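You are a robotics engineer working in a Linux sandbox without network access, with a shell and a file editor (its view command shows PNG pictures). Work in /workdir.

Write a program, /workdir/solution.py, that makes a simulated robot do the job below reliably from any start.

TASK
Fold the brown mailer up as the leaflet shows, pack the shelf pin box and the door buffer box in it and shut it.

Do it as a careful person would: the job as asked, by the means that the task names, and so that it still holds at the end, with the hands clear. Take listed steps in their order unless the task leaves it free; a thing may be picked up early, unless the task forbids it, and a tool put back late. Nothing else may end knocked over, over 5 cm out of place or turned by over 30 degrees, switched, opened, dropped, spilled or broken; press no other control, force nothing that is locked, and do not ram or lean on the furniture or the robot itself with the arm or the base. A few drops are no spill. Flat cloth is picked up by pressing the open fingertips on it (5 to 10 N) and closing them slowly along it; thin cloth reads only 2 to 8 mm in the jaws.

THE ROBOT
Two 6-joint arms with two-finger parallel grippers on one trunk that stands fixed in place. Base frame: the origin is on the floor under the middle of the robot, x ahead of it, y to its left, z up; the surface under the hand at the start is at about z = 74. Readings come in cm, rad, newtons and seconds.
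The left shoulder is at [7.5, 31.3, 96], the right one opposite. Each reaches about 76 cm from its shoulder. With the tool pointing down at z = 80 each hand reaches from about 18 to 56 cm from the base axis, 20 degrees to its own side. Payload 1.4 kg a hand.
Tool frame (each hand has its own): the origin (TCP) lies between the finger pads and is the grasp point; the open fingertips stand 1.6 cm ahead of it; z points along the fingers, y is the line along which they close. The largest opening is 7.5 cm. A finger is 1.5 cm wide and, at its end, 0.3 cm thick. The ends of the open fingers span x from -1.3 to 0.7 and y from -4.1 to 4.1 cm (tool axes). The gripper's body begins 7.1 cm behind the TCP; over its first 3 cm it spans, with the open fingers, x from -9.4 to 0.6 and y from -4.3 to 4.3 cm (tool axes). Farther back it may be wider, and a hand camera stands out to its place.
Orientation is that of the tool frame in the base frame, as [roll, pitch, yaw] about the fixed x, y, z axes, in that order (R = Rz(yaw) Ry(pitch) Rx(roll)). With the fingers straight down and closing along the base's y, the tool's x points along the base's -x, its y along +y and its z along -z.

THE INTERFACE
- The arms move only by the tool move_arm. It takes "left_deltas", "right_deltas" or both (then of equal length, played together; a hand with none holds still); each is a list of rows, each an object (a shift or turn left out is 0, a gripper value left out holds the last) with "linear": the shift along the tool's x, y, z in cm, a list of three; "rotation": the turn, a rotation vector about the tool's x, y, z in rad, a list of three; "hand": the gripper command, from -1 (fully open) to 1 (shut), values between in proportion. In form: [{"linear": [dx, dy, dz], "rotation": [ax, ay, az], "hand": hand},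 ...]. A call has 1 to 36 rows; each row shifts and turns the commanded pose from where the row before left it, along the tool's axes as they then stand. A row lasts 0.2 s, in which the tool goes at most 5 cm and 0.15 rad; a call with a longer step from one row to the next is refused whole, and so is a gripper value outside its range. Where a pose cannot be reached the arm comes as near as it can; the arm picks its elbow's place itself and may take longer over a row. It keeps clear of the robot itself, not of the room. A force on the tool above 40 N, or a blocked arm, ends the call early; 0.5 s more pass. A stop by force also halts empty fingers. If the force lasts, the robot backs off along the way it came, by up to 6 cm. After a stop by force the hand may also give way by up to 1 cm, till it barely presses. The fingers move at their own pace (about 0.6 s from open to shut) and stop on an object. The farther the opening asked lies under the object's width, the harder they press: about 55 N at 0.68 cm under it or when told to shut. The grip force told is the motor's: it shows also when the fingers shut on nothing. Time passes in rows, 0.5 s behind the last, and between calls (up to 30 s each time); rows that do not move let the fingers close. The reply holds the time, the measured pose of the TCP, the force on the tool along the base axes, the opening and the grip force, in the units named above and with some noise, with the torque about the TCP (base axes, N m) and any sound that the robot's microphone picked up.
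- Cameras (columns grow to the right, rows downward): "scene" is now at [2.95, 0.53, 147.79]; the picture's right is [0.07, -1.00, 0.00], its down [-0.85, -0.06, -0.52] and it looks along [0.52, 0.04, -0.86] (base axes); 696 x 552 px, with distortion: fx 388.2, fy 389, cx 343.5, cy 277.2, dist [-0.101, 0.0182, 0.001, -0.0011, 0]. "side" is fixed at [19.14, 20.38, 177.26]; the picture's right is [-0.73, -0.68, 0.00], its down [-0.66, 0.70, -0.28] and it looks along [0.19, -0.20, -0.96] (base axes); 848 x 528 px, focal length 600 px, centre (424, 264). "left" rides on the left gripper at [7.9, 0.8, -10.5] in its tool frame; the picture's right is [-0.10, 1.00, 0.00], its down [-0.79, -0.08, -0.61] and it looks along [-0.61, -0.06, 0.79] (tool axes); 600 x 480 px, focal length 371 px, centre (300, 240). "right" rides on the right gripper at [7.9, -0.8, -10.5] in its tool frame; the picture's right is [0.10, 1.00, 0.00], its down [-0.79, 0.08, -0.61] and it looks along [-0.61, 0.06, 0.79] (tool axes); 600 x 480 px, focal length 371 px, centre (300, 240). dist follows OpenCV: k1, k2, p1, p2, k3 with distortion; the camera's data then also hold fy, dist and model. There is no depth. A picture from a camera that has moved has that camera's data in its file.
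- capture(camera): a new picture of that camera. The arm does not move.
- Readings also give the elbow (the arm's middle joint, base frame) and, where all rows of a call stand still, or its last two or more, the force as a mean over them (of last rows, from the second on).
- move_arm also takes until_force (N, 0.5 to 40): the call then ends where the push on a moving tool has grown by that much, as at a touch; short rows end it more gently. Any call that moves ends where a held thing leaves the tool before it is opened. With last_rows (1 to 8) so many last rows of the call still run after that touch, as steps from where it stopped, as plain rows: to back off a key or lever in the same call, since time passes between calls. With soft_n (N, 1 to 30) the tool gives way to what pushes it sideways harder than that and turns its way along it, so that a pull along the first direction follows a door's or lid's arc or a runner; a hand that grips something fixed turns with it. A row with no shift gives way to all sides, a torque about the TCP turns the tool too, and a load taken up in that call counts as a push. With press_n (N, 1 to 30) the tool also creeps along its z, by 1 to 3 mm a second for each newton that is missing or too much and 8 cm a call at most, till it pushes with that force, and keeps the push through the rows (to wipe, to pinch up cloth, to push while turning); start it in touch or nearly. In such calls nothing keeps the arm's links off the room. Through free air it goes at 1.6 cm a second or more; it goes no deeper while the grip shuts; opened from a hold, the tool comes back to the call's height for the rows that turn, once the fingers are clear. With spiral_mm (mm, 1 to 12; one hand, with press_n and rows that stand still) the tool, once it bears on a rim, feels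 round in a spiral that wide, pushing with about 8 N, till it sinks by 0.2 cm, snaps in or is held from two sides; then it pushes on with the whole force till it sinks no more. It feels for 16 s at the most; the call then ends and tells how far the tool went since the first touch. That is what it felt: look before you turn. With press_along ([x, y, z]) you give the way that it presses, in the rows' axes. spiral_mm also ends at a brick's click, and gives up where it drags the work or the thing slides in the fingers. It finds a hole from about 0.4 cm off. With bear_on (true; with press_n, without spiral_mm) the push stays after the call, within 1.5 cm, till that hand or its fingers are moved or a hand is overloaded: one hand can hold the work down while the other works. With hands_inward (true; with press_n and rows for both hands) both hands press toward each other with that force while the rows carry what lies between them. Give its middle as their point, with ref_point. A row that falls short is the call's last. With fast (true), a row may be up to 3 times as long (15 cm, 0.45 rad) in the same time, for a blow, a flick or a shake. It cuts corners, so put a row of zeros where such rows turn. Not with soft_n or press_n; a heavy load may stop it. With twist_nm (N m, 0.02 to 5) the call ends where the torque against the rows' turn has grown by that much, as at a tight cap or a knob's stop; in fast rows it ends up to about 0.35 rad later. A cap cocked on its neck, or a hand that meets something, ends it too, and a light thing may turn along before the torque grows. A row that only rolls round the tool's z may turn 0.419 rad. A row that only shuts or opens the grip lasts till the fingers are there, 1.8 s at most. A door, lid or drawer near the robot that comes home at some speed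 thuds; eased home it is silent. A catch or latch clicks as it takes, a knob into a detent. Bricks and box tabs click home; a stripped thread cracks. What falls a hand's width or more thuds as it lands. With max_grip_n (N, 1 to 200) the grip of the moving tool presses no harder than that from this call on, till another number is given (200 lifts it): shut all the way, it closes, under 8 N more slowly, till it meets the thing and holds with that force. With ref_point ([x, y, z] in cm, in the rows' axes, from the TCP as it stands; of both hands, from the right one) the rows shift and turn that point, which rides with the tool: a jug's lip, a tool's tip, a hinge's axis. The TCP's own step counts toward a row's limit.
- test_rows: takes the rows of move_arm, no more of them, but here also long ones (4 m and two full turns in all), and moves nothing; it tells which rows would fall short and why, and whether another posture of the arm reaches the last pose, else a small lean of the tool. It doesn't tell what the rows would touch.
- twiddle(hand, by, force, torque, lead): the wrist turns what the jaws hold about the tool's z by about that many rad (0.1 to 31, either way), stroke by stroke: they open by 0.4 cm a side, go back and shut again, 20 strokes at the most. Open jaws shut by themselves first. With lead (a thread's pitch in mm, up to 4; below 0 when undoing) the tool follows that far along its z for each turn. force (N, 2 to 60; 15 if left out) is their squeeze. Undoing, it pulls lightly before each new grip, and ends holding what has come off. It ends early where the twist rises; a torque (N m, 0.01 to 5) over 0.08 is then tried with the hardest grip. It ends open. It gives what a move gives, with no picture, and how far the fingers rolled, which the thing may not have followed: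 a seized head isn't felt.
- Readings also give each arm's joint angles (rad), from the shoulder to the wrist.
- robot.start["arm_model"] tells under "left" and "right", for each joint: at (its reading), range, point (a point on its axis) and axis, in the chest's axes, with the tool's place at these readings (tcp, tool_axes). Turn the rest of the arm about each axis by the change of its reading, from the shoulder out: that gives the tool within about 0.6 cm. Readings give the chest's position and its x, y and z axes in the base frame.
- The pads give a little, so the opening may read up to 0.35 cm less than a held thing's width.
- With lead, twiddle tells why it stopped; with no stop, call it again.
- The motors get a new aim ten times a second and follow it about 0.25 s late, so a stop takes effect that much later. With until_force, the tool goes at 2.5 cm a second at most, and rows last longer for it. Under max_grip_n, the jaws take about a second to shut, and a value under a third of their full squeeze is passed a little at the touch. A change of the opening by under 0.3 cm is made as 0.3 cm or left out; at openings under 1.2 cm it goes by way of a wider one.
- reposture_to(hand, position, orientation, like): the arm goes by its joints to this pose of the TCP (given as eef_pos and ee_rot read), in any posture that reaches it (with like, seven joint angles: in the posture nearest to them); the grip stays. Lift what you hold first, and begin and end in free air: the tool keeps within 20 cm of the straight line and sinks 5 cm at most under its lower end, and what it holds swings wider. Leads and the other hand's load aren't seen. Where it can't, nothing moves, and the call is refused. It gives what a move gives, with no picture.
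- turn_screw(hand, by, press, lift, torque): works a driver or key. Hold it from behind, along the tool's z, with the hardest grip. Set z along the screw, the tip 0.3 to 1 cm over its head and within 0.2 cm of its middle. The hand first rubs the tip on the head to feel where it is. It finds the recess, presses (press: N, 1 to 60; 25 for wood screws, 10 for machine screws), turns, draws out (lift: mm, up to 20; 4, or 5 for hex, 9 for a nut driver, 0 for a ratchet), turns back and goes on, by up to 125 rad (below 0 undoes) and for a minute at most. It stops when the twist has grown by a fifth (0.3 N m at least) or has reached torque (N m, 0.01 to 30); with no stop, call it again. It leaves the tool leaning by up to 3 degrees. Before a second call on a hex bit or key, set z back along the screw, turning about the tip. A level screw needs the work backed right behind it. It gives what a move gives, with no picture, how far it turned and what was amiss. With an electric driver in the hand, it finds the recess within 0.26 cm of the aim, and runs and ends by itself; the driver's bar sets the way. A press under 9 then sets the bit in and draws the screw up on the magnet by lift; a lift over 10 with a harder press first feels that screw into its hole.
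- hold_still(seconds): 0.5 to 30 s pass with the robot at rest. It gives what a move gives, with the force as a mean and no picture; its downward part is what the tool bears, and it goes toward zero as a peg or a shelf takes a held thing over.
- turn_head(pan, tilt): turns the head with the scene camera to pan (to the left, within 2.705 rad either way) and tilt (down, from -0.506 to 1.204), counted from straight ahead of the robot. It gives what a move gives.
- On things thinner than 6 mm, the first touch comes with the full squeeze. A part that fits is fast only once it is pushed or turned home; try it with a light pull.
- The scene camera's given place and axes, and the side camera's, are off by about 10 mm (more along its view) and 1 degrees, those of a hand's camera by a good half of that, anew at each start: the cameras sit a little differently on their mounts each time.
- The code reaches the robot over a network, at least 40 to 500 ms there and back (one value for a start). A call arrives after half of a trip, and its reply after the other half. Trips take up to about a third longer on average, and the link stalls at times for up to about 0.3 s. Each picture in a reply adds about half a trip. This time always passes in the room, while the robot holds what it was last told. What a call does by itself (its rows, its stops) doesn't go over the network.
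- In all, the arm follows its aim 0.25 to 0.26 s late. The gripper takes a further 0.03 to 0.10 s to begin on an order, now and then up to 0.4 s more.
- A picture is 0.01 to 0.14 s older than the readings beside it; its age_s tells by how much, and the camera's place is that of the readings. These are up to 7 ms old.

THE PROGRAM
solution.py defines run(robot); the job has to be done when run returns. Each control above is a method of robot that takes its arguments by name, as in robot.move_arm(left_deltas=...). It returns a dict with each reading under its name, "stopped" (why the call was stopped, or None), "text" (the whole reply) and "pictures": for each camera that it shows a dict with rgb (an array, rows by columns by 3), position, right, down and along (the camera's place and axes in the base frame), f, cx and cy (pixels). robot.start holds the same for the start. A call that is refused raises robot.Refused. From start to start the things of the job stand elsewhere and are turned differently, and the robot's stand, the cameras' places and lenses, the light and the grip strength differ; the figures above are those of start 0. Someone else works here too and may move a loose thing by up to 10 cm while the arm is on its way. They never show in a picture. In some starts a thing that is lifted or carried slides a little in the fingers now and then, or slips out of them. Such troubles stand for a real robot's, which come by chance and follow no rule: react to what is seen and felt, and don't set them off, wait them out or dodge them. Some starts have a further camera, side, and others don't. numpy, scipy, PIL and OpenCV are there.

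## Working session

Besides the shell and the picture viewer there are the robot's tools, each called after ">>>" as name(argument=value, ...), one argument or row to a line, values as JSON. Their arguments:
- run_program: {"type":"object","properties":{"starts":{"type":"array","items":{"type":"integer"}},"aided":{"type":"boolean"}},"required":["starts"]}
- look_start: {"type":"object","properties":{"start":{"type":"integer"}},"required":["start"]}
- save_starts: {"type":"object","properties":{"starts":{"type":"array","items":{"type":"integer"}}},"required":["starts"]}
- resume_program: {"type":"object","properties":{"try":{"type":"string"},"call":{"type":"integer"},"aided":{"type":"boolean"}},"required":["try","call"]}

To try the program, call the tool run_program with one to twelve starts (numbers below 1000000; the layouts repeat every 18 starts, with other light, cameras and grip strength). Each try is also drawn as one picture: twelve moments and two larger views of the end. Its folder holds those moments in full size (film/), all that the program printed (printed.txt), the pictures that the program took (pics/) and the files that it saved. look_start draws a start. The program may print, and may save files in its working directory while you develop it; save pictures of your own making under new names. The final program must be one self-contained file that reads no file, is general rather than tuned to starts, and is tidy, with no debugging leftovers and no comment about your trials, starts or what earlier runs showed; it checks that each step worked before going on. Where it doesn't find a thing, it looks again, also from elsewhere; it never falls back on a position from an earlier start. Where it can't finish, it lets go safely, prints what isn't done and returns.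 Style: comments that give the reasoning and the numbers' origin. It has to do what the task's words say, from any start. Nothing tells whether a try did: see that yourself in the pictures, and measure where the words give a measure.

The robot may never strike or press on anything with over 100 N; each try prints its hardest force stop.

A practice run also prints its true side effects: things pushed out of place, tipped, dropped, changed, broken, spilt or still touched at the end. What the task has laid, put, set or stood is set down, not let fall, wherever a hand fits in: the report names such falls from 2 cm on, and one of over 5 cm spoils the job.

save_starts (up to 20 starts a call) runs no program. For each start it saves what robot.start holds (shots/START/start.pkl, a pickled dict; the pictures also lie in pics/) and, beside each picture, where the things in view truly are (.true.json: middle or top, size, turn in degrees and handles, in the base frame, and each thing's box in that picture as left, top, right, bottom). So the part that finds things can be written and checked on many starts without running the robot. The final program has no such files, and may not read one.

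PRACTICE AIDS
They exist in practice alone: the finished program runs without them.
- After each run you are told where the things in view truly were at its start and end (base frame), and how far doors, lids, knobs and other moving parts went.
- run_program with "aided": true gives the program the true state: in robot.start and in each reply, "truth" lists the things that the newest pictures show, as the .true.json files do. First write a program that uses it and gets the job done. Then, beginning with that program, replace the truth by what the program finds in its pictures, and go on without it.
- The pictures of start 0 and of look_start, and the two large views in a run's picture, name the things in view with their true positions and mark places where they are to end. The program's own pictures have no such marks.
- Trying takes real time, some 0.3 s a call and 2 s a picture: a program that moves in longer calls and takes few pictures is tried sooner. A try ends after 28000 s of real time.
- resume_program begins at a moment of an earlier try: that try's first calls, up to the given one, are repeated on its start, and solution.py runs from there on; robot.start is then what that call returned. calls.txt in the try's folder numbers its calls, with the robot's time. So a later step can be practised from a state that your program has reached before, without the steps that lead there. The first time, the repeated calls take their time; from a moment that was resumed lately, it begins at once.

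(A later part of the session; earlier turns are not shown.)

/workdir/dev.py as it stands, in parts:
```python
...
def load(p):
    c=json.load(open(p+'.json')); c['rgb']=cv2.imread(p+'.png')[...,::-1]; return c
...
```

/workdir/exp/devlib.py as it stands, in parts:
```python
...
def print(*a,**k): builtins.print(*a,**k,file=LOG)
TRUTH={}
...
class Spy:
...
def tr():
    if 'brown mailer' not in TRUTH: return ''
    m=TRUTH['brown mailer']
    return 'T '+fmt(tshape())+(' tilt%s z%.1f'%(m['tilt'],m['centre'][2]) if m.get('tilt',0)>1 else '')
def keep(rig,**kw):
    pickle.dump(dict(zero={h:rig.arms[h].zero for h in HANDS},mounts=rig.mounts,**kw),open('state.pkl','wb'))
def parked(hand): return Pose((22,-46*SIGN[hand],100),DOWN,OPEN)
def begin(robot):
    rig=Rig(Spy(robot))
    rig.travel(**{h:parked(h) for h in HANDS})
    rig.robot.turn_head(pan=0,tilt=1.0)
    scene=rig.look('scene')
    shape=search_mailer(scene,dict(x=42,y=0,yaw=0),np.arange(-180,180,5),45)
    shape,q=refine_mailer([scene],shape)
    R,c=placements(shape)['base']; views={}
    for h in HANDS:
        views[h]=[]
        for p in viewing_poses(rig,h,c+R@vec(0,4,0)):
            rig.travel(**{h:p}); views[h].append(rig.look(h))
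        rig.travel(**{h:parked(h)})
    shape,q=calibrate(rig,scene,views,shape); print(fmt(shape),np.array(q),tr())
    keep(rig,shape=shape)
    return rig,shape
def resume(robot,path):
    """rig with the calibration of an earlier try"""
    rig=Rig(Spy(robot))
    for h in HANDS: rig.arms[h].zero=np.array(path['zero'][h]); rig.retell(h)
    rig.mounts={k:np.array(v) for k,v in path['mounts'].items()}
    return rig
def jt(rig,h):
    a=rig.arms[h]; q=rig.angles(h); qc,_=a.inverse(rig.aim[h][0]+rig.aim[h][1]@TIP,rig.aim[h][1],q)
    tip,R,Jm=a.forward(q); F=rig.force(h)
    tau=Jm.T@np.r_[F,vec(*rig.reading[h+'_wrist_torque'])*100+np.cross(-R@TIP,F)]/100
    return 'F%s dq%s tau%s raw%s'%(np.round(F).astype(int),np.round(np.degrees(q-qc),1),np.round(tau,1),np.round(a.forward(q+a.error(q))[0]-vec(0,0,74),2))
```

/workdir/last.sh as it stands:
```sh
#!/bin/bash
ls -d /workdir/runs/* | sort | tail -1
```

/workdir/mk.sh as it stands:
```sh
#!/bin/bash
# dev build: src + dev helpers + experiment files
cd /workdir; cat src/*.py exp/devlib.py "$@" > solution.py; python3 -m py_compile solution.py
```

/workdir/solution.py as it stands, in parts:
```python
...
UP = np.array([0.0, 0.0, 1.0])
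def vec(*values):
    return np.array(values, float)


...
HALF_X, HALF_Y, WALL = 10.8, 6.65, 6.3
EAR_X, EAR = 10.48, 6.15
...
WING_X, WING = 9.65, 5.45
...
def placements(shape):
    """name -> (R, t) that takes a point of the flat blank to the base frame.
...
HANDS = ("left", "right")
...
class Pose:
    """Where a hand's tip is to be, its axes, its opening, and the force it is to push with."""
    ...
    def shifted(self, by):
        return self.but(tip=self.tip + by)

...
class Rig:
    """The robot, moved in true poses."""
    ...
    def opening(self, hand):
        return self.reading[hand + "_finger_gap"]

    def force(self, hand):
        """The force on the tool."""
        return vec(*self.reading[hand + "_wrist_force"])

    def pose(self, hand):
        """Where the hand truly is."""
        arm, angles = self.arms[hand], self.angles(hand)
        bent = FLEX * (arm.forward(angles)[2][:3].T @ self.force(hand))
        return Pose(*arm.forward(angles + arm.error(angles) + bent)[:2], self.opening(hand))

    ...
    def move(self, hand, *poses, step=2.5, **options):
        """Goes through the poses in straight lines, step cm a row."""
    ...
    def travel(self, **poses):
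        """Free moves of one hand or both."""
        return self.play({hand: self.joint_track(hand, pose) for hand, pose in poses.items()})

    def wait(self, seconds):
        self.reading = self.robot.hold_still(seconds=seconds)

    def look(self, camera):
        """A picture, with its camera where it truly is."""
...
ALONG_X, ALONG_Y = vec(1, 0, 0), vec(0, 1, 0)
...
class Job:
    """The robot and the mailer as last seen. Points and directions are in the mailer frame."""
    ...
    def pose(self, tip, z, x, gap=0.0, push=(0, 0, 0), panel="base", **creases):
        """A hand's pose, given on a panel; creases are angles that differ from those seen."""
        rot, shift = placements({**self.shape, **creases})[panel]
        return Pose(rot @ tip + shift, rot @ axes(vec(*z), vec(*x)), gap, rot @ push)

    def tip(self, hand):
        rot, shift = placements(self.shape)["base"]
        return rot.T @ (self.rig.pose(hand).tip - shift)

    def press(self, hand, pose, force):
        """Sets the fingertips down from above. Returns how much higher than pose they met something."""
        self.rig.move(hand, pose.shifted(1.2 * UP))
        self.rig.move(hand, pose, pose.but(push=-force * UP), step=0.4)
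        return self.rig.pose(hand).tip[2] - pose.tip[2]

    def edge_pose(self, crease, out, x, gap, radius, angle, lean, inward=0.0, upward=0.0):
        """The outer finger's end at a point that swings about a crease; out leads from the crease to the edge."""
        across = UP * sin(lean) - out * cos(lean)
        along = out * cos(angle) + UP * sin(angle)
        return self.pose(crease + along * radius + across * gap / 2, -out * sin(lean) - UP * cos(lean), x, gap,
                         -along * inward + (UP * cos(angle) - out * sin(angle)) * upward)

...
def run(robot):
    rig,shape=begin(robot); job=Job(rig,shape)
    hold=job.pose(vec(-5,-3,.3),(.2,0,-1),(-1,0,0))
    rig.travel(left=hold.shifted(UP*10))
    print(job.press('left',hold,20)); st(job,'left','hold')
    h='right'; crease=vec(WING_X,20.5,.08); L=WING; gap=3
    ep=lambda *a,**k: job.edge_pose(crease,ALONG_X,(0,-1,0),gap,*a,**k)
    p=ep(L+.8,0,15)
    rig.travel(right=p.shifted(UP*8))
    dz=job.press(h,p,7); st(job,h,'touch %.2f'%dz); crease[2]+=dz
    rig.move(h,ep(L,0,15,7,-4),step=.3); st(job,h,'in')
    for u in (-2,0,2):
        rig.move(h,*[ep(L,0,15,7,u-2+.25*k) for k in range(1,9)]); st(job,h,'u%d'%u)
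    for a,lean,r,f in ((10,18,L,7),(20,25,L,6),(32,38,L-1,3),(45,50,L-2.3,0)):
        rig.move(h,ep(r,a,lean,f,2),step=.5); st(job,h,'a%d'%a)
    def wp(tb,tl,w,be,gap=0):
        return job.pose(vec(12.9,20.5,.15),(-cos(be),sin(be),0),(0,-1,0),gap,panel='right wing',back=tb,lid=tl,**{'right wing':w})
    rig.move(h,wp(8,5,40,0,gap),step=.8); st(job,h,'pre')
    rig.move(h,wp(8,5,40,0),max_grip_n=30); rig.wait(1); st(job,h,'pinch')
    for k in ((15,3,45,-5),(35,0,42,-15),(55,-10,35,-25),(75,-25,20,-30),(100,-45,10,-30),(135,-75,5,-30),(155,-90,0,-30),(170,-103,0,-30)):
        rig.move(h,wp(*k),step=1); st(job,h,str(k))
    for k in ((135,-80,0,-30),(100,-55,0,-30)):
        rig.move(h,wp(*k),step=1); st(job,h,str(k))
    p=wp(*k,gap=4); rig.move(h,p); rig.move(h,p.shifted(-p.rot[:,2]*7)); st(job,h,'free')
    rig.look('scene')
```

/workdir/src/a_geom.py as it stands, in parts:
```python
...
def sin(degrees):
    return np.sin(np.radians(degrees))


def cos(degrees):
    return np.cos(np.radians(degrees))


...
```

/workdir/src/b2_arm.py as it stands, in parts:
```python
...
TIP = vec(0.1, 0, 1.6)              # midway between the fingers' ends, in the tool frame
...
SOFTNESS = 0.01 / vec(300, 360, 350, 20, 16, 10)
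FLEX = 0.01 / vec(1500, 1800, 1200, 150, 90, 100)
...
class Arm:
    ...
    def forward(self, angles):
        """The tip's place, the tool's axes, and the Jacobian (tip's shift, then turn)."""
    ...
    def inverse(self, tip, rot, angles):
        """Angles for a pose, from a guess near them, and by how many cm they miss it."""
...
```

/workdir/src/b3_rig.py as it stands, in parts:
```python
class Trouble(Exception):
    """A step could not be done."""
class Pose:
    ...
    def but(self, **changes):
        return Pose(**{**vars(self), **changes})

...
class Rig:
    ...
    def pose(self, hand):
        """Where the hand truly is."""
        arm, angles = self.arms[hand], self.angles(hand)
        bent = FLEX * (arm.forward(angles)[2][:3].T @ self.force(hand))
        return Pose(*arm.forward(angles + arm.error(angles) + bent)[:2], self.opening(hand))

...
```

```bash
cd /workdir && python3 - <<'E'
s=open('exp/devlib.py').read()
i=s.index('def keep('); j=s.index('def parked')
s=s[:i]+'''JOB=[None]; STATES={}
def keep(rig,**kw):
    job=JOB[0]
    STATES[rig.robot.n]=pickle.dumps(dict(zero={h:rig.arms[h].zero for h in HANDS},mounts=rig.mounts,aim=rig.aim,guess=rig.guess,
        goal={h:vars(g) for h,g in rig.goal.items()},job={k:v for k,v in vars(job).items() if k!='rig'} if job else {},truth=TRUTH))
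    pickle.dump(STATES,open('state.pkl','wb'))
_play=Rig.play
def _kept(rig,*a,**k):
    r=_play(rig,*a,**k); keep(rig); return r
Rig.play=_kept
def st(job,h,tag=''):
    rig=job.rig; R,c=placements(job.shape)['base']; keep(rig)
    print('#%d'%rig.robot.n,tag,h[0],np.round(job.tip(h),1),'e',np.round(R.T@(rig.pose(h).tip-rig.goal[h].tip),1),'F',np.round(R.T@rig.force(h)).astype(int),'g%.2f'%rig.opening(h),tr())
'''+s[j:]
s=s.replace('''    keep(rig,shape=shape)
    return rig,shape''','''    job=JOB[0]=Job(rig,shape); rig.look('scene'); rig.wait(.5); keep(rig); print('#%d'%rig.robot.n)
    return job''')
i=s.index('def resume('); j=s.index('def jt(')
s=s[:i]+'''def resume(robot):
    """job as it stood at call RESUME_CALL of an earlier try"""
    d=pickle.loads(RESUME_STATE); TRUTH.update(d['truth'])
    rig=Rig(Spy(robot)); rig.robot.n=RESUME_CALL
    for h in HANDS: rig.arms[h].zero=d['zero'][h]
    rig.mounts=d['mounts']; rig.aim=d['aim']; rig.guess=d['guess']; rig.goal={h:Pose(**g) for h,g in d['goal'].items()}
    job=JOB[0]=Job(rig,None); vars(job).update(d['job'])
    return job
'''+s[j:]
open('exp/devlib.py','w').write(s)
open('mk.sh','w').write('''#!/bin/bash
# dev build: src + dev helpers + experiment file [run number, call to resume from]
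cd /workdir; cat src/*.py exp/devlib.py "$1" > solution.py
if [ -n "$2" ]; then python3 - "$2" "$3" >> solution.py <<'X'
import sys,glob,pickle
d=sorted(glob.glob('/workdir/runs/%03d_*'%int(sys.argv[1])))
d=[x for x in d if len(sys.argv[1].split())==1][-1] if len(d)==1 else [x for x in d if x.endswith('start'+__import__('os').environ['S'])][0]
S=pickle.load(open(d+'/state.pkl','rb')); n=int(sys.argv[2])
print('RESUME_CALL=%d\\nRESUME_STATE=%r'%(n,S[n])); print(d,file=sys.stderr)
X
fi
python3 -m py_compile solution.py
''')
E
cat > exp/g2.py <<'E'
def run(robot):
    job=begin(robot); rig=job.rig
    hold=job.pose(vec(-5,-3,.3),(.2,0,-1),(-1,0,0))
    rig.travel(left=hold.shifted(UP*10))
    job.press('left',hold,22); st(job,'left','hold')
    h='right'
    for crease,L,gap,lean,F in (((WING_X,20.5),WING,3,8,6),((EAR_X,9),EAR,3,15,6),((HALF_X,0),13.05,0,10,6)):
        crease=vec(*crease,.05)
        ep=lambda *a,**k: job.edge_pose(crease,ALONG_X,(0,-1,0),gap,*a,**k)
        p=ep(L+1,0,lean)
        rig.move(h,rig.goal[h].shifted(UP*5)); rig.travel(right=p.shifted(UP*8))
        dz=job.press(h,p,7); st(job,h,'touch %.2f'%dz); crease[2]+=dz
        rig.move(h,ep(L,0,lean,F,-4),step=.3)
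        rig.move(h,*[ep(L,0,lean,F,-4+.5*k) for k in range(1,13)]); st(job,h,'u2')
        for a in range(6):
            rig.move(h,*[ep(L,np.degrees((a*.12+.03*k)/L),lean,F,2) for k in range(1,5)]); st(job,h,'z%.2f'%(a*.12+.12))
        rig.move(h,ep(L,np.degrees(1.5/L),lean,F,2),step=.15); st(job,h,'z1.5')
        rig.move(h,ep(L+1.5,np.degrees(1/L),lean),step=.3); st(job,h,'off')
E
./mk.sh exp/g2.py
```

```text
(no output)
```

>>> run_program(
  starts=[4],
  aided=true,
)

```text
start 4: the program crashed; ended at 63 s after 26 calls; force stops 0; side effects: spares is still touched; picture: runs/019_start4/film.png
truly, at the start (base frame, cm): brown mailer middle [30.3, -1.3, 74.1], turned -91.0 degrees; shelf pin box middle [39.8, 30.0, 74.9], turned -76.0 degrees; brown mailer inside top [30.7, -1.3, 74.3], turned -91.0 degrees; door buffer box middle [21.1, -36.4, 74.9], turned 23.0 degrees; brown mailer left outer wall middle [30.6, 12.7, 74.1], turned to 0.0 degrees (shut 90.0, open 0.0); brown mailer right outer wall middle [29.9, -15.3, 74.1], turned to 0.0 degrees (shut 90.0, open 0.0); brown mailer left wall top middle [30.7, 16.2, 74.1], turned to 0.0 degrees (shut 90.0, open 0.0); brown mailer right wall top middle [29.8, -18.8, 74.1], turned to 0.0 degrees (shut 90.0, open 0.0); brown mailer left inner wall middle [30.8, 19.6, 74.1], turned to 0.0 degrees (shut 90.0, open 0.0); brown mailer right back ear middle [39.6, -15.0, 74.1], turned to 0.0 degrees (shut 90.0, open 0.0); brown mailer left back ear middle [40.3, 12.0, 74.1], turned to 0.0 degrees (shut 90.0, open 0.0); brown mailer right inner wall middle [29.7, -22.2, 74.1], turned to 0.0 degrees (shut 90.0, open 0.0); brown mailer left front ear middle [20.9, 12.4, 74.1], turned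 to -0.0 degrees (shut 90.0, open 0.0); brown mailer right front ear middle [20.3, -14.5, 74.1], turned to -0.0 degrees (shut 90.0, open 0.0); brown mailer back wall middle [40.1, -1.5, 74.1], turned to -0.0 degrees (shut 90.0, open 0.0); brown mailer front wall middle [20.5, -1.0, 74.1], turned to 0.0 degrees (shut 90.0, open 0.0)
truly, at the end (base frame, cm): brown mailer middle [30.3, -1.3, 74.1], turned -91.0 degrees; shelf pin box middle [39.8, 30.0, 74.9], turned -76.0 degrees; brown mailer inside top [30.7, -1.3, 74.3], turned -91.0 degrees; door buffer box middle [21.1, -36.4, 74.9], turned 23.0 degrees; brown mailer front wall middle [20.5, -1.0, 74.1], turned to 0.0 degrees (shut 90.0, open 0.0); brown mailer left outer wall middle [30.6, 12.7, 74.1], turned to 0.0 degrees (shut 90.0, open 0.0); brown mailer left front ear middle [20.9, 12.4, 74.1], turned to 0.0 degrees (shut 90.0, open 0.0); brown mailer left wall top middle [30.7, 16.2, 74.1], turned to 0.0 degrees (shut 90.0, open 0.0); brown mailer back wall middle [40.1, -1.5, 74.1], turned to -0.0 degrees (shut 90.0, open 0.0); brown mailer left back ear middle [40.3, 12.0, 74.1], turned to 0.0 degrees (shut 90.0, open 0.0); brown mailer left inner wall middle [30.8, 19.6, 74.2], turned to 0.0 degrees (shut 90.0, open 0.0); brown mailer right outer wall middle [29.9, -15.3, 74.1], turned to 0.0 degrees (shut 90.0, open 0.0); brown mailer right front ear middle [20.3, -14.5, 74.2], turned to 0.0 degrees (shut 90.0, open 0.0); brown mailer right back ear middle [39.6, -15.0, 74.2], turned to -0.0 degrees (shut 90.0, open 0.0); brown mailer lid middle [49.7, -1.8, 74.1], turned to -0.0 degrees (shut 90.0, open 0.0); brown mailer right wall top middle [29.8, -18.8, 74.2], turned to -0.0 degrees (shut 90.0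, open 0.0)
truly, parts that move: brown mailer left outer wall turns from 90 (shut) to 0 (open) degrees: 0 at the start, 0 to 0 on the way, 0 at the end; brown mailer right outer wall turns from 90 (shut) to 0 (open) degrees: 0 at the start, 0 to 0 on the way, 0 at the end; brown mailer left wall top turns from 90 (shut) to 0 (open) degrees: 0 at the start, 0 to 0 on the way, 0 at the end; brown mailer right wall top turns from 90 (shut) to 0 (open) degrees: 0 at the start, 0 to 0 on the way, -0 at the end; brown mailer left inner wall turns from 90 (shut) to 0 (open) degrees: 0 at the start, 0 to 0 on the way, 0 at the end; brown mailer right back ear turns from 90 (shut) to 0 (open) degrees: 0 at the start, 0 to 0 on the way, -0 at the end; brown mailer left back ear turns from 90 (shut) to 0 (open) degrees: 0 at the start, 0 to 0 on the way, 0 at the end; brown mailer right inner wall turns from 90 (shut) to 0 (open) degrees: 0 at the start, 0 to 0 on the way, 0 at the end
Traceback (most recent call last):
  File "solution.py", line 723, in run
    rig.move(h,rig.goal[h].shifted(UP*5)); rig.travel(right=p.shifted(UP*8))
    ~~~~~~~~^^^^^^^^^^^^^^^^^^^^^^^^^^^^^
  File "solution.py", line 433, in move
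    return self.play({hand: track}, **options)
           ~~~~~~~~~^^^^^^^^^^^^^^^^^^^^^^^^^^
  File "solution.py", line 678, in _kept
    r=_play(rig,*a,**k); keep(rig); return r
  File "solution.py", line 408, in play
    rows = {hand: self.rows(hand, poses) for hand, poses in tracks.items()}
                  ~~~~~~~~~^^^^^^^^^^^^^
  File "solution.py", line 392, in rows
    raise Trouble(f"the {hand} hand can't reach {np.round(pose.tip, 1)}")
<run_path>.Trouble: the right hand can't reach [ 21.4 -45.4 102.5]
```

```bash
cd /workdir && d=$(./last.sh); echo $d; cat $d/log.txt | cut -c1-260
```

```text
/workdir/runs/019_start4
29.3 -0.9 -91.1  [0.91 0.66 0.89 0.86 0.89 0.85 0.81 0.92 0.87] T 30.3 -1.3 -91.0 
#23
#26 hold l [-4.9 -3.1  0.4] e [ 0.1 -0.1  0.1] F [ 0 -2 24] g0.00 T 30.3 -1.3 -91.0 
```

```bash
cd /workdir && python3 - <<'E'
s=open('exp/g2.py').read()
s=s.replace('''    job=begin(robot); rig=job.rig
    hold=job.pose(vec(-5,-3,.3),(.2,0,-1),(-1,0,0))
    rig.travel(left=hold.shifted(UP*10))
    job.press('left',hold,22); st(job,'left','hold')
''','''    job=resume(robot); rig=job.rig
''').replace("rig.move(h,rig.goal[h].shifted(UP*5)); ","").replace("st(job,h,'off')","st(job,h,'off'); rig.move(h,rig.goal[h].shifted(UP*5))")
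open('exp/g2.py','w').write(s)
E
./mk.sh exp/g2.py 19 26
```

```text
/workdir/runs/019_start4
```

>>> resume_program(
  try="019_start4",
  call=26,
  aided=true,
)

```text
start 4: the program ran to its end; ended at 142 s after 42 calls; force stops 0; side effects: spares is still touched; picture: runs/020_start4/film.png
truly, at the start (base frame, cm): brown mailer middle [30.3, -1.3, 74.1], turned -91.0 degrees; shelf pin box middle [39.8, 30.0, 74.9], turned -76.0 degrees; brown mailer inside top [30.7, -1.3, 74.3], turned -91.0 degrees; door buffer box middle [21.1, -36.4, 74.9], turned 23.0 degrees; brown mailer left outer wall middle [30.6, 12.7, 74.1], turned to 0.0 degrees (shut 90.0, open 0.0); brown mailer right outer wall middle [29.9, -15.3, 74.1], turned to 0.0 degrees (shut 90.0, open 0.0); brown mailer left wall top middle [30.7, 16.2, 74.1], turned to 0.0 degrees (shut 90.0, open 0.0); brown mailer right wall top middle [29.8, -18.8, 74.1], turned to 0.0 degrees (shut 90.0, open 0.0); brown mailer left inner wall middle [30.8, 19.6, 74.1], turned to 0.0 degrees (shut 90.0, open 0.0); brown mailer right back ear middle [39.6, -15.0, 74.1], turned to 0.0 degrees (shut 90.0, open 0.0); brown mailer left back ear middle [40.3, 12.0, 74.1], turned to 0.0 degrees (shut 90.0, open 0.0); brown mailer right inner wall middle [29.7, -22.2, 74.1], turned to 0.0 degrees (shut 90.0, open 0.0); brown mailer left front ear middle [20.9, 12.4, 74.1], turned to -0.0 degrees (shut 90.0, open 0.0); brown mailer right front ear middle [20.3, -14.5, 74.1], turned to -0.0 degrees (shut 90.0, open 0.0); brown mailer back wall middle [40.1, -1.5, 74.1], turned to -0.0 degrees (shut 90.0, open 0.0); brown mailer front wall middle [20.5, -1.0, 74.1], turned to 0.0 degrees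 (shut 90.0, open 0.0)
truly, at the end (base frame, cm): brown mailer middle [30.4, -1.1, 74.1], turned -90.0 degrees; shelf pin box middle [39.8, 30.0, 74.9], turned -76.0 degrees; brown mailer inside top [30.8, -1.1, 74.3], turned -90.0 degrees; door buffer box middle [21.1, -36.4, 74.9], turned 23.0 degrees; brown mailer right inner wall middle [30.2, -22.1, 74.3], turned to 0.9 degrees (shut 90.0, open 0.0); brown mailer front wall middle [20.6, -1.1, 74.2], turned to 0.0 degrees (shut 90.0, open 0.0); brown mailer left outer wall middle [30.5, 12.9, 74.2], turned to 0.0 degrees (shut 90.0, open 0.0); brown mailer left front ear middle [20.8, 12.4, 74.2], turned to 0.0 degrees (shut 90.0, open 0.0); brown mailer right wall top middle [30.3, -18.6, 74.2], turned to 0.7 degrees (shut 90.0, open 0.0); brown mailer left wall top middle [30.5, 16.3, 74.2], turned to -0.0 degrees (shut 90.0, open 0.0); brown mailer right outer wall middle [30.3, -15.1, 74.2], turned to 0.2 degrees (shut 90.0, open 0.0); brown mailer back wall middle [40.2, -1.2, 74.1], turned to -0.0 degrees (shut 90.0, open 0.0); brown mailer left back ear middle [40.2, 12.3, 74.2], turned to 0.0 degrees (shut 90.0, open 0.0); brown mailer left inner wall middle [30.6, 19.8, 74.2], turned to -0.0 degrees (shut 90.0, open 0.0); brown mailer right front ear middle [20.6, -14.5, 74.2], turned to 0.0 degrees (shut 90.0, open 0.0); brown mailer right back ear middle [40.0, -14.7, 74.2], turned to 0.1 degrees (shut 90.0, open 0.0)
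truly, parts that move: brown mailer left outer wall turns from 90 (shut) to 0 (open) degrees: 0 at the start, 0 to 0 on the way, 0 at the end; brown mailer right outer wall turns from 90 (shut) to 0 (open) degrees: 0 at the start, 0 to 2.2 on the way, 0.2 at the end; brown mailer left wall top turns from 90 (shut) to 0 (open) degrees: 0 at the start, 0 to 0 on the way, -0 at the end; brown mailer right wall top turns from 90 (shut) to 0 (open) degrees: 0 at the start, 0 to 4.5 on the way, 0.7 at the end; brown mailer left inner wall turns from 90 (shut) to 0 (open) degrees: 0 at the start, 0 to 0 on the way, -0 at the end; brown mailer right back ear turns from 90 (shut) to 0 (open) degrees: 0 at the start, 0 to 12.7 on the way, 0.1 at the end; brown mailer left back ear turns from 90 (shut) to 0 (open) degrees: 0 at the start, 0 to 0 on the way, 0 at the end; brown mailer right inner wall turns from 90 (shut) to 0 (open) degrees: 0 at the start, 0 to 4.3 on the way, 0.9 at the end
```

```bash
cd /workdir && d=$(./last.sh); echo $d; cat $d/log.txt | cut -c1-260
```

```text
/workdir/runs/020_start4
#29 touch -0.23 r [14.6 20.4  0. ] e [ 0.  -0.1 -0.2] F [-1  2  6] g2.95 T 30.3 -1.3 -91.0 
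#31 u2 r [13.1 20.9  0.1] e [-0.5  0.4  0. ] F [3 8 0] g3.00 T 30.3 -1.2 -91.0 
#32 z0.12 r [13.  20.6  0.1] e [-0.6  0.1 -0. ] F [ 2  3 -2] g3.00 T 30.3 -1.2 -91.0 
#33 z0.24 r [13.1 20.6  0.2] e [-0.5  0.1 -0.1] F [ 4  1 -2] g3.00 T 30.3 -1.2 -91.0 
#34 z0.36 r [12.9 21.   0.5] e [-0.7  0.5  0.1] F [ 2  7 -1] g3.00 T 30.4 -1.2 -91.0 rw=3
#35 z0.48 r [13.  20.8  0.5] e [-0.6  0.3 -0. ] F [ 3  3 -2] g3.00 T 30.4 -1.2 -91.0 rw=3
#36 z0.60 r [13.1 20.6  0.5] e [-0.5  0.1 -0.1] F [ 4  2 -3] g3.00 T 30.4 -1.2 -91.0 rw=4
#37 z0.72 r [13.  20.7  0.5] e [-0.5  0.2 -0.2] F [ 4  1 -2] g3.00 T 30.4 -1.2 -91.0 rw=4
#38 z1.5 r [11.4 20.4  1.6] e [-2.  -0.1  0.1] F [ 1  0 -3] g2.97 T 30.4 -1.2 -91.0 
#39 off r [14.7 20.   1.2] e [-0.3 -0.5 -0.1] F [ 0 -6  0] g2.97 T 30.4 -1.2 -91.0 
#43 touch -0.11 r [16.1  9.   0.3] e [-0.   0.  -0.1] F [0 1 4] g2.95 T 30.4 -1.2 -91.0 
#45 u2 r [14.9  9.   0.5] e [-0.3  0.   0.1] F [ 5  0 -1] g3.02 T 30.4 -1.2 -91.0 
#46 z0.12 r [14.9  9.1  0.5] e [-0.2  0.1  0. ] F [ 6  1 -2] g3.02 T 30.4 -1.2 -91.0 
#47 z0.24 r [14.9  8.9  0.5] e [-0.2 -0.1 -0. ] F [ 5 -1 -1] g3.01 T 30.4 -1.2 -91.0 rbe=2
#48 z0.36 r [14.8  9.   0.7] e [-0.3 -0.   0.1] F [ 3  0 -1] g3.01 T 30.4 -1.2 -91.0 rbe=3
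#49 z0.48 r [14.8  9.2  0.9] e [-0.4  0.2  0.1] F [ 3  4 -1] g3.01 T 30.4 -1.2 -90.0 rbe=5
#50 z0.60 r [14.8  9.2  1. ] e [-0.3  0.2  0.1] F [ 4  3 -2] g3.01 T 30.4 -1.2 -90.0 rbe=6
#51 z0.72 r [14.8  9.2  1. ] e [-0.3  0.2 -0. ] F [ 4  3 -2] g3.01 T 30.4 -1.2 -90.0 rbe=6
#52 z1.5 r [14.7  9.1  1.8] e [-0.3  0.1 -0.1] F [ 4  2 -2] g3.01 T 30.4 -1.2 -90.0 rbe=13
#53 off r [16.4  9.   1.6] e [-0.2  0.   0. ] F [ 0  3 -1] g2.97 T 30.4 -1.2 -90.0 
#57 touch -0.03 r [24.8 -0.1  0. ] e [-0.  -0.1 -0. ] F [ 0 -2  6] g0.00 T 30.4 -1.2 -90.0 
#59 u2 r [24.   0.4  0. ] e [ 0.2  0.4 -0. ] F [8 4 3] g0.00 T 30.4 -1.2 -90.0 
#60 z0.12 r [24.1  0.3  0.1] e [ 0.2  0.3 -0. ] F [ 8  2 -1] g0.00 T 30.4 -1.2 -90.0 
#61 z0.24 r [24.   0.1  0.2] e [ 0.2  0.1 -0.1] F [ 7 -1  0] g0.00 T 30.4 -1.2 -90.0 
#62 z0.36 r [24.   0.2  0.3] e [ 0.2  0.2 -0.1] F [ 7  2 -1] g0.00 T 30.4 -1.1 -90.0 
#63 z0.48 r [24.   0.1  0.4] e [ 0.1  0.1 -0.1] F [ 5  2 -2] g0.00 T 30.4 -1.1 -90.0 
#64 z0.60 r [24.   0.2  0.5] e [ 0.2  0.2 -0.1] F [ 7  1 -2] g0.00 T 30.4 -1.1 -90.0 
#65 z0.72 r [24.   0.2  0.7] e [ 0.2  0.2 -0.1] F [ 8  1 -1] g0.00 T 30.4 -1.1 -90.0 
#66 z1.5 r [23.9  0.2  1.5] e [ 0.1  0.2 -0. ] F [ 7  0 -2] g0.00 T 30.4 -1.1 -90.0 ro=2 rr=4 ri=4
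#67 off r [25.1 -0.2  1.2] e [-0.2 -0.2  0. ] F [1 0 0] g0.00 T 30.4 -1.1 -90.0 
```

```bash
cd /workdir && cat runs/017_start13/log.txt | cut -c1-200
```

```text
25.1 1.3 -78.4  [0.93 0.82 0.8  0.97 0.9  0.65 0.82 0.95 0.9 ] 
F[-2 -1  1] dq[-0.   0.  -0.4  0.5 -0.1 -0.4] tau[-0.2  0.   0.5  0.4  0.1 -0.1] raw[ 40.08 -32.01   0.72]
0.3 F[-1  0  2] dq[-0.1 -0.1 -0.2  0.3 -0.1 -0.4] tau[-0.  -0.4  0.2  0.5  0.  -0. ] raw[ 40.05 -32.08   0.43]
0 F[ 0 -1  2] dq[-0.1 -0.1 -0.2  0.3 -0.1 -0.4] tau[-0.2 -0.5 -0.1  0.2  0.1 -0.1] raw[ 40.07 -32.08   0.13]
  3s F[-2  0  2] dq[-0.1 -0.1 -0.2  0.3 -0.1 -0.4] tau[ 0.1 -0.4  0.4  0.5 -0.1 -0. ] raw[ 40.07 -32.08   0.13]
-0.3 F[-1  0  7] dq[-0.  -0.2 -0.3  0.6 -0.1 -0.3] tau[-0.1 -2.1 -0.8  0.5  0.1  0. ] raw[ 40.07 -32.    -0.04]
  3s F[-3 -1  7] dq[-0.  -0.2 -0.3  0.6 -0.1 -0.4] tau[-0.5 -1.6  0.1  0.9  0.2 -0.1] raw[ 40.07 -32.01  -0.04]
-0.8 F[-1 -1 16] dq[-0.1 -0.8 -0.5  1.4 -0.1 -0.4] tau[-0.5 -5.  -1.9  1.   0.2 -0. ] raw[ 40.02 -32.07  -0.11]
-1.6 F[ 0 -1 28] dq[-0.1 -1.5 -0.7  3.2 -0.1 -0.4] tau[-0.3 -9.4 -4.3  1.1  0.2 -0. ] raw[ 39.73 -32.06  -0.33]
-0.8 F[ 4  0 16] dq[-0.3 -1.  -0.2  1.2 -0.1 -0.4] tau[ 0.  -6.  -4.  -0.3  0.1 -0. ] raw[ 39.97 -32.14  -0.12]
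-0.3 F[0 0 7] dq[-0.3 -0.3 -0.2  0.5 -0.1 -0.4] tau[ 0.1 -2.5 -1.3  0.2  0.  -0. ] raw[ 40.02 -32.14  -0.05]
  3s F[1 0 7] dq[-0.3 -0.3 -0.2  0.5 -0.1 -0.4] tau[ 0.2 -2.5 -1.6 -0.  -0.   0. ] raw[ 40.02 -32.14  -0.05]
0 F[4 0 1] dq[-0.1 -0.1  0.   0.  -0.1 -0.4] tau[ 0.1 -1.2 -1.8 -0.9 -0.1 -0. ] raw[ 40.03 -32.07   0.05]
  3s F[5 0 2] dq[-0.1 -0.1  0.   0.  -0.1 -0.3] tau[ 0.3 -1.5 -2.1 -1.  -0.1 -0. ] raw[ 40.03 -32.07   0.05]
0.3 F[ 3 -1 -2] dq[-0.1  0.2  0.2 -0.2 -0.1 -0.4] tau[-0.2 -0.2 -1.1 -0.9  0.1 -0.1] raw[ 39.93 -32.07   0.16]
(1.5, 0) F[-3  0 20] dq[-0.1 -1.  -0.1  4.7 -0.1 -0.4] tau[-0.2 -6.1 -1.9  1.6  0.1 -0.1] raw[ 39.95 -32.01  -0.14]
(3, 0) F[-8 -1 14] dq[-0.1 -0.9  0.2  7.   0.3 -0.2] tau[-0.4 -3.1  1.1  2.8  0.2 -0.1] raw[ 40.11 -32.01   0.  ]
(0, 0) F[ 4  0 23] dq[-0.  -1.  -1.   2.8  0.3 -0. ] tau[ 0.2 -8.3 -5.  -0.  -0.1  0. ] raw[ 39.85 -32.1   -0.17]
(-2, 0) F[ 6 -1 26] dq[ 0.1 -1.4 -1.  -0.5  0.3  0.1] tau[-0.3 -9.3 -6.3 -0.5  0.1 -0. ] raw[ 39.47 -32.08  -0.25]
(0, 0) F[ 0 -1 24] dq[-0.  -1.2 -0.6  2.3  0.3 -0. ] tau[-0.3 -7.9 -3.8  0.8  0.2 -0. ] raw[ 39.83 -32.1   -0.21]
(0, 1) F[ 2 -3 22] dq[-0.3 -1.2 -0.4  2.2  2.1 -0.8] tau[-1.  -7.8 -4.3  0.4  0.6 -0.1] raw[ 39.79 -31.89  -0.22]
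(0, 2) F[ 1 -6 22] dq[-0.5 -1.2 -0.5  2.2  4.4 -1.4] tau[-1.9 -7.4 -3.7  0.7  1.2 -0.2] raw[ 39.85 -31.8   -0.17]
(0, 0) F[ 0  0 23] dq[ 0.  -1.3 -0.4  2.1  0.7 -0. ] tau[ 0.1 -7.6 -3.5  0.9  0.1  0. ] raw[ 39.89 -32.19  -0.2 ]
(0, -2) F[ 0  6 22] dq[ 0.2 -1.  -0.6  2.8 -4.1  1.3] tau[ 2.2 -7.1 -3.   1.1 -1.3  0.3] raw[ 39.79 -32.44  -0.22]
(0, 0) F[ 3  0 23] dq[-0.1 -1.1 -0.7  2.6 -0.2 -0. ] tau[ 0.1 -8.  -4.5  0.3 -0.1  0. ] raw[ 39.81 -32.    -0.18]
up F[ 1 -1 -2] dq[-0.1  0.2  0.2 -0.1 -0.2 -0. ] tau[-0.3  0.4 -0.1 -0.4  0.2 -0. ] raw[ 39.9  -32.     2.86]
```

```bash
cd /workdir && cat > exp/g3.py <<'E'
def run(robot):
    job=resume(robot); rig=job.rig; h='right'
    for k in range(5):
        rig.wait(.5); print('w',jt(rig,h))
    for k in range(8):
        rig.move(h,rig.goal[h].shifted(UP*.03),step=.03); print('m',jt(rig,h),tr())
    rig.move(h,rig.goal[h].but(push=(0,0,0)).shifted(vec(0,-2,3)))
    for k in range(4):
        rig.wait(.5); print('w',jt(rig,h))
    for k in range(8):
        rig.move(h,rig.goal[h].shifted(UP*.1),step=.03); print('m',jt(rig,h))
E
./mk.sh exp/g3.py 20 34
```

```text
/workdir/runs/020_start4
```

>>> resume_program(
  try="020_start4",
  call=34,
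  aided=true,
)

```text
start 4: the program ran to its end; ended at 117 s after 26 calls; force stops 0; side effects: spares is still touched; picture: runs/021_start4/film.png
truly, at the start (base frame, cm): brown mailer middle [30.3, -1.3, 74.1], turned -91.0 degrees; shelf pin box middle [39.8, 30.0, 74.9], turned -76.0 degrees; brown mailer inside top [30.7, -1.3, 74.3], turned -91.0 degrees; door buffer box middle [21.1, -36.4, 74.9], turned 23.0 degrees; brown mailer left outer wall middle [30.6, 12.7, 74.1], turned to 0.0 degrees (shut 90.0, open 0.0); brown mailer right outer wall middle [29.9, -15.3, 74.1], turned to 0.0 degrees (shut 90.0, open 0.0); brown mailer left wall top middle [30.7, 16.2, 74.1], turned to 0.0 degrees (shut 90.0, open 0.0); brown mailer right wall top middle [29.8, -18.8, 74.1], turned to 0.0 degrees (shut 90.0, open 0.0); brown mailer left inner wall middle [30.8, 19.6, 74.1], turned to 0.0 degrees (shut 90.0, open 0.0); brown mailer right back ear middle [39.6, -15.0, 74.1], turned to 0.0 degrees (shut 90.0, open 0.0); brown mailer left back ear middle [40.3, 12.0, 74.1], turned to 0.0 degrees (shut 90.0, open 0.0); brown mailer right inner wall middle [29.7, -22.2, 74.1], turned to 0.0 degrees (shut 90.0, open 0.0); brown mailer left front ear middle [20.9, 12.4, 74.1], turned to -0.0 degrees (shut 90.0, open 0.0); brown mailer right front ear middle [20.3, -14.5, 74.1], turned to -0.0 degrees (shut 90.0, open 0.0); brown mailer back wall middle [40.1, -1.5, 74.1], turned to -0.0 degrees (shut 90.0, open 0.0); brown mailer front wall middle [20.5, -1.0, 74.1], turned to 0.0 degrees (shut 90.0, open 0.0)
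truly, at the end (base frame, cm): brown mailer middle [30.4, -1.2, 74.1], turned -91.0 degrees; shelf pin box middle [39.8, 30.0, 74.9], turned -76.0 degrees; brown mailer inside top [30.8, -1.2, 74.3], turned -91.0 degrees; door buffer box middle [21.1, -36.4, 74.9], turned 23.0 degrees; brown mailer right lid wing middle [49.8, -13.5, 74.2], turned to 1.0 degrees (shut 90.0, open 0.0); brown mailer front wall middle [20.6, -1.1, 74.2], turned to 0.0 degrees (shut 90.0, open 0.0); brown mailer left outer wall middle [30.5, 12.8, 74.1], turned to 0.0 degrees (shut 90.0, open 0.0); brown mailer left front ear middle [20.9, 12.4, 74.2], turned to 0.0 degrees (shut 90.0, open 0.0); brown mailer right back ear middle [39.9, -14.8, 74.2], turned to 0.0 degrees (shut 90.0, open 0.0); brown mailer left wall top middle [30.6, 16.3, 74.2], turned to -0.0 degrees (shut 90.0, open 0.0); brown mailer back wall middle [40.2, -1.3, 74.1], turned to -0.0 degrees (shut 90.0, open 0.0); brown mailer left back ear middle [40.2, 12.2, 74.2], turned to 0.0 degrees (shut 90.0, open 0.0); brown mailer left inner wall middle [30.6, 19.7, 74.2], turned to -0.0 degrees (shut 90.0, open 0.0); brown mailer lid middle [49.8, -1.4, 74.2], turned to 0.0 degrees (shut 90.0, open 0.0); brown mailer tuck flap middle [59.1, -1.5, 74.2], turned to -0.0 degrees (shut 90.0, open 0.0); brown mailer right outer wall middle [30.2, -15.2, 74.2], turned to 0.0 degrees (shut 90.0, open 0.0)
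truly, parts that move: brown mailer left outer wall turns from 90 (shut) to 0 (open) degrees: 0 at the start, 0 to 0 on the way, 0 at the end; brown mailer right outer wall turns from 90 (shut) to 0 (open) degrees: 0 at the start, 0 to 0 on the way, 0 at the end; brown mailer left wall top turns from 90 (shut) to 0 (open) degrees: 0 at the start, 0 to 0 on the way, -0 at the end; brown mailer right wall top turns from 90 (shut) to 0 (open) degrees: 0 at the start, 0 to 0 on the way, -0 at the end; brown mailer left inner wall turns from 90 (shut) to 0 (open) degrees: 0 at the start, 0 to 0 on the way, -0 at the end; brown mailer right back ear turns from 90 (shut) to 0 (open) degrees: 0 at the start, 0 to 0 on the way, 0 at the end; brown mailer left back ear turns from 90 (shut) to 0 (open) degrees: 0 at the start, 0 to 0 on the way, 0 at the end; brown mailer right inner wall turns from 90 (shut) to 0 (open) degrees: 0 at the start, 0 to 0 on the way, 0 at the end
```

```bash
cd /workdir && d=$(./last.sh); echo $d; cat $d/log.txt | cut -c1-260
```

```text
/workdir/runs/021_start4
w F[ 6 -2 -2] dq[-0.1 -0.2  0.7  0.   3.8 -1.2] tau[-1.9 -0.2 -1.3 -1.3  0.8 -0.2] raw[ 49.66 -14.16   0.5 ]
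w F[ 8 -2 -1] dq[-0.1 -0.2  0.7  0.   3.8 -1.2] tau[-2.  -0.9 -2.  -1.6  0.8 -0.2] raw[ 49.66 -14.16   0.5 ]
w F[ 7 -2 -1] dq[-0.1 -0.2  0.7  0.   3.8 -1.2] tau[-1.8 -0.6 -1.7 -1.5  0.8 -0.2] raw[ 49.66 -14.16   0.5 ]
w F[ 7 -3 -2] dq[-0.1 -0.2  0.7  0.   3.8 -1.2] tau[-2.2 -0.3 -1.5 -1.4  0.9 -0.2] raw[ 49.66 -14.16   0.5 ]
w F[ 7 -2 -2] dq[-0.1 -0.2  0.7  0.   3.8 -1.2] tau[-2.1 -0.5 -1.7 -1.6  0.9 -0.2] raw[ 49.66 -14.16   0.5 ]
m F[ 7 -2 -2] dq[-0.1 -0.2  0.7 -0.   3.8 -1.2] tau[-1.8 -0.3 -1.5 -1.5  0.8 -0.2] raw[ 49.66 -14.16   0.5 ] T 30.4 -1.2 -91.0 rw=3
m F[ 7 -2 -1] dq[-0.1 -0.1  0.8 -0.1  3.8 -1.2] tau[-1.8 -0.6 -1.6 -1.5  0.8 -0.1] raw[ 49.66 -14.16   0.5 ] T 30.4 -1.2 -91.0 rw=3
m F[ 6 -2 -1] dq[-0.1 -0.1  0.8 -0.1  3.8 -1.2] tau[-1.8 -0.3 -1.2 -1.2  0.8 -0.2] raw[ 49.66 -14.16   0.5 ] T 30.4 -1.2 -91.0 rw=3
m F[ 6 -2 -3] dq[-0.1 -0.1  0.8 -0.2  3.6 -1.2] tau[-1.9  0.1 -1.2 -1.4  0.9 -0.2] raw[ 49.65 -14.13   0.51] T 30.4 -1.2 -91.0 rw=3
m F[ 1 -4 -2] dq[-0.1 -0.1  0.8 -0.2  3.6 -1.2] tau[-1.9  1.1  0.6 -0.   0.9 -0.3] raw[ 49.65 -14.13   0.51] T 30.4 -1.2 -91.0 rw=3
m F[ 1 -3 -2] dq[-0.1 -0.   0.8 -0.1  3.6 -1.2] tau[-1.4  1.2  0.6  0.   0.8 -0.2] raw[ 49.6  -14.14   0.52] T 30.4 -1.2 -91.0 rw=3
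m F[ 2 -4 -2] dq[-0.1  0.   0.8 -0.2  3.6 -1.2] tau[-1.9  1.   0.4 -0.2  0.9 -0.2] raw[ 49.6  -14.14   0.52] T 30.4 -1.2 -91.0 rw=3
m F[ 0 -4 -2] dq[-0.1  0.   0.8 -0.3  3.6 -1.2] tau[-1.6  1.2  0.8  0.2  0.8 -0.2] raw[ 49.65 -14.13   0.51] T 30.4 -1.2 -91.0 rw=3
w F[ 6  1 -1] dq[ 0.3 -0.2  1.1 -0.8 -0.3  0.4] tau[-0.3 -0.8 -1.9 -1.6  0.   0. ] raw[ 49.25 -16.65   3.35]
w F[6 1 0] dq[ 0.3 -0.2  1.1 -0.8 -0.3  0.4] tau[-0.5 -1.1 -1.9 -1.4  0.1  0.1] raw[ 49.25 -16.65   3.35]
w F[ 6  1 -1] dq[ 0.3 -0.2  1.1 -0.8 -0.3  0.4] tau[-0.2 -0.6 -1.7 -1.5  0.   0.1] raw[ 49.25 -16.65   3.35]
w F[6 0 0] dq[ 0.3 -0.2  1.1 -0.8 -0.3  0.4] tau[-1.  -0.8 -1.8 -1.5  0.3 -0. ] raw[ 49.25 -16.65   3.35]
m F[ 0  0 -2] dq[ 0.  -0.1  0.8 -0.6 -0.3  0.4] tau[-0.1  0.7  0.3 -0.1  0.1  0. ] raw[ 49.35 -16.82   3.52]
m F[-2  0  0] dq[ 0.  -0.1  0.6 -0.5 -0.3  0.3] tau[ 0.1  0.5  0.8  0.5  0.  -0. ] raw[ 49.4  -16.81   3.64]
m F[5 1 0] dq[ 0.   0.   0.9 -0.7 -0.3  0.3] tau[-0.1 -0.7 -1.4 -1.2 -0.1  0.1] raw[ 49.28 -16.84   3.56]
m F[-1  0  0] dq[-0.1  0.1  0.6 -0.6 -0.3  0.3] tau[ 0.2  0.1  0.3  0.2 -0.1  0. ] raw[ 49.4  -16.91   3.72]
m F[-1  0 -1] dq[-0.1  0.1  0.7 -0.6 -0.3  0.3] tau[0.1 0.7 0.5 0.1 0.  0. ] raw[ 49.37 -16.91   3.77]
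m F[ 4  1 -1] dq[-0.1  0.2  0.8 -0.8 -0.3  0.1] tau[-0.1 -0.3 -1.1 -1.  -0.   0.1] raw[ 49.37 -16.92   3.77]
m F[ 6  2 -2] dq[-0.1  0.2  0.7 -0.6 -0.3  0.1] tau[ 0.1 -0.4 -1.6 -1.6 -0.1  0.1] raw[ 49.36 -16.97   3.92]
m F[5 2 0] dq[-0.1  0.2  0.8 -0.8 -0.3  0.1] tau[ 0.2 -0.6 -1.4 -1.2 -0.1  0.1] raw[ 49.36 -16.97   3.92]
```

```bash
cd /workdir && python3 - <<'E'
s=open('src/b3_rig.py').read()
s=s.replace('''        bent = FLEX * (arm.forward(angles)[2][:3].T @ self.force(hand))
''','''        # The load is told better by how far the joints lag than by the force reading.
        aimed, _ = arm.inverse(self.aim[hand][0] + self.aim[hand][1] @ TIP, self.aim[hand][1], angles)
        bent = FLEX / SOFTNESS * (angles - aimed)
''')
open('src/b3_rig.py','w').write(s)
E
cat >> src/c1_moves.py <<'E'

    def catch(self, hand, crease, out, length, x, gap, lean=10):
        """Takes a flat panel's edge on the outer finger, by friction, and raises it 2 cm.

        Returns the poses of that finger about the crease, which is corrected by what was felt."""
        crease = vec(*crease, 0.05)

        def swing(*args):
            return self.edge_pose(crease, out, x, gap, *args)

        def radius():
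            return np.linalg.norm((self.tip(hand) + (out * cos(lean) - UP * sin(lean)) * gap / 2 - crease) * (abs(out) + UP))

        outside = swing(length + 1, 0, lean)
        self.rig.travel(**{hand: outside.shifted(8 * UP)})
        crease[2] += self.press(hand, outside, 7)
        # As the load comes off the table, the finger slides along it up to the edge.
        self.rig.move(hand, swing(length, 0, lean, 7, -4), step=0.3)
        self.rig.move(hand, *[swing(length, 0, lean, 7, up) for up in np.linspace(-3.5, 0, 8)])
        off = radius() - length
        if off < -1.3:
            raise Trouble("the finger met no edge")
        crease += out * min(off, 0.6)
        self.rig.move(hand, *[swing(length, 0, lean, 8, up) for up in np.linspace(0.4, 3, 8)])
        self.rig.move(hand, *[swing(length, np.degrees(rise / length), lean, 8, 3) for rise in np.geomspace(0.3, 2.3, 26) - 0.3])
        if radius() < length - 1.3:
            raise Trouble("the edge slipped off the finger")
        return swing
E
cat > exp/g1.py <<'E'
def release(job,h):
    rig=job.rig; g=rig.goal[h].but(push=(0,0,0)); rig.move(h,g,g.shifted(UP*8),step=1.5)
def run(robot):
    job=resume(robot); rig=job.rig
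    hold=job.pose(vec(-5,17,.3),(.25,.25,-1),(-1,0,0))
    rig.travel(left=hold.shifted(UP*8))
    job.press('left',hold,22); st(job,'left','hold')
    h='right'; L=WING
    swing=job.catch(h,(WING_X,20.5),ALONG_X,L,(0,-1,0),3); st(job,h,'caught')
    for a,lean,r,f in ((28,20,L,7),(35,35,L-.7,4),(45,50,L-2.3,0)):
        rig.move(h,swing(r,a,lean,f,3),step=.5); st(job,h,'a%d'%a)
    def wp(tb,tl,w,be,gap=0):
        return job.pose(vec(12.9,20.5,.15),(-cos(be),sin(be),0),(0,-1,0),gap,panel='right wing',back=tb,lid=tl,**{'right wing':w})
    rig.move(h,wp(0,0,45,0),step=.5,max_grip_n=30); rig.wait(1); st(job,h,'pinch')
    release(job,'left')
    hold=job.pose(vec(-5,-3,.3),(.2,0,-1),(-1,0,0))
    rig.travel(left=hold.shifted(UP*8))
    job.press('left',hold,22); st(job,'left','hold'); rig.look('scene')
    for k in ((15,3,45,-5),(35,0,42,-15),(55,-10,35,-25),(75,-25,20,-30),(100,-45,10,-30),(135,-75,5,-30),(155,-90,0,-30),(170,-103,0,-30)):
        rig.move(h,wp(*k),step=1); st(job,h,str(k))
    for k in ((135,-80,5,-25),(100,-55,15,-20)):
        rig.move(h,wp(*k),step=1); st(job,h,str(k))
    p=wp(*k,gap=4); rig.move(h,p); rig.move(h,p.shifted(-p.rot[:,2]*5)); st(job,h,'free')
    rig.look('scene'); rig.wait(1); st(job,h)
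E
./mk.sh exp/g1.py 19 23
```

```text
/workdir/runs/019_start4
```

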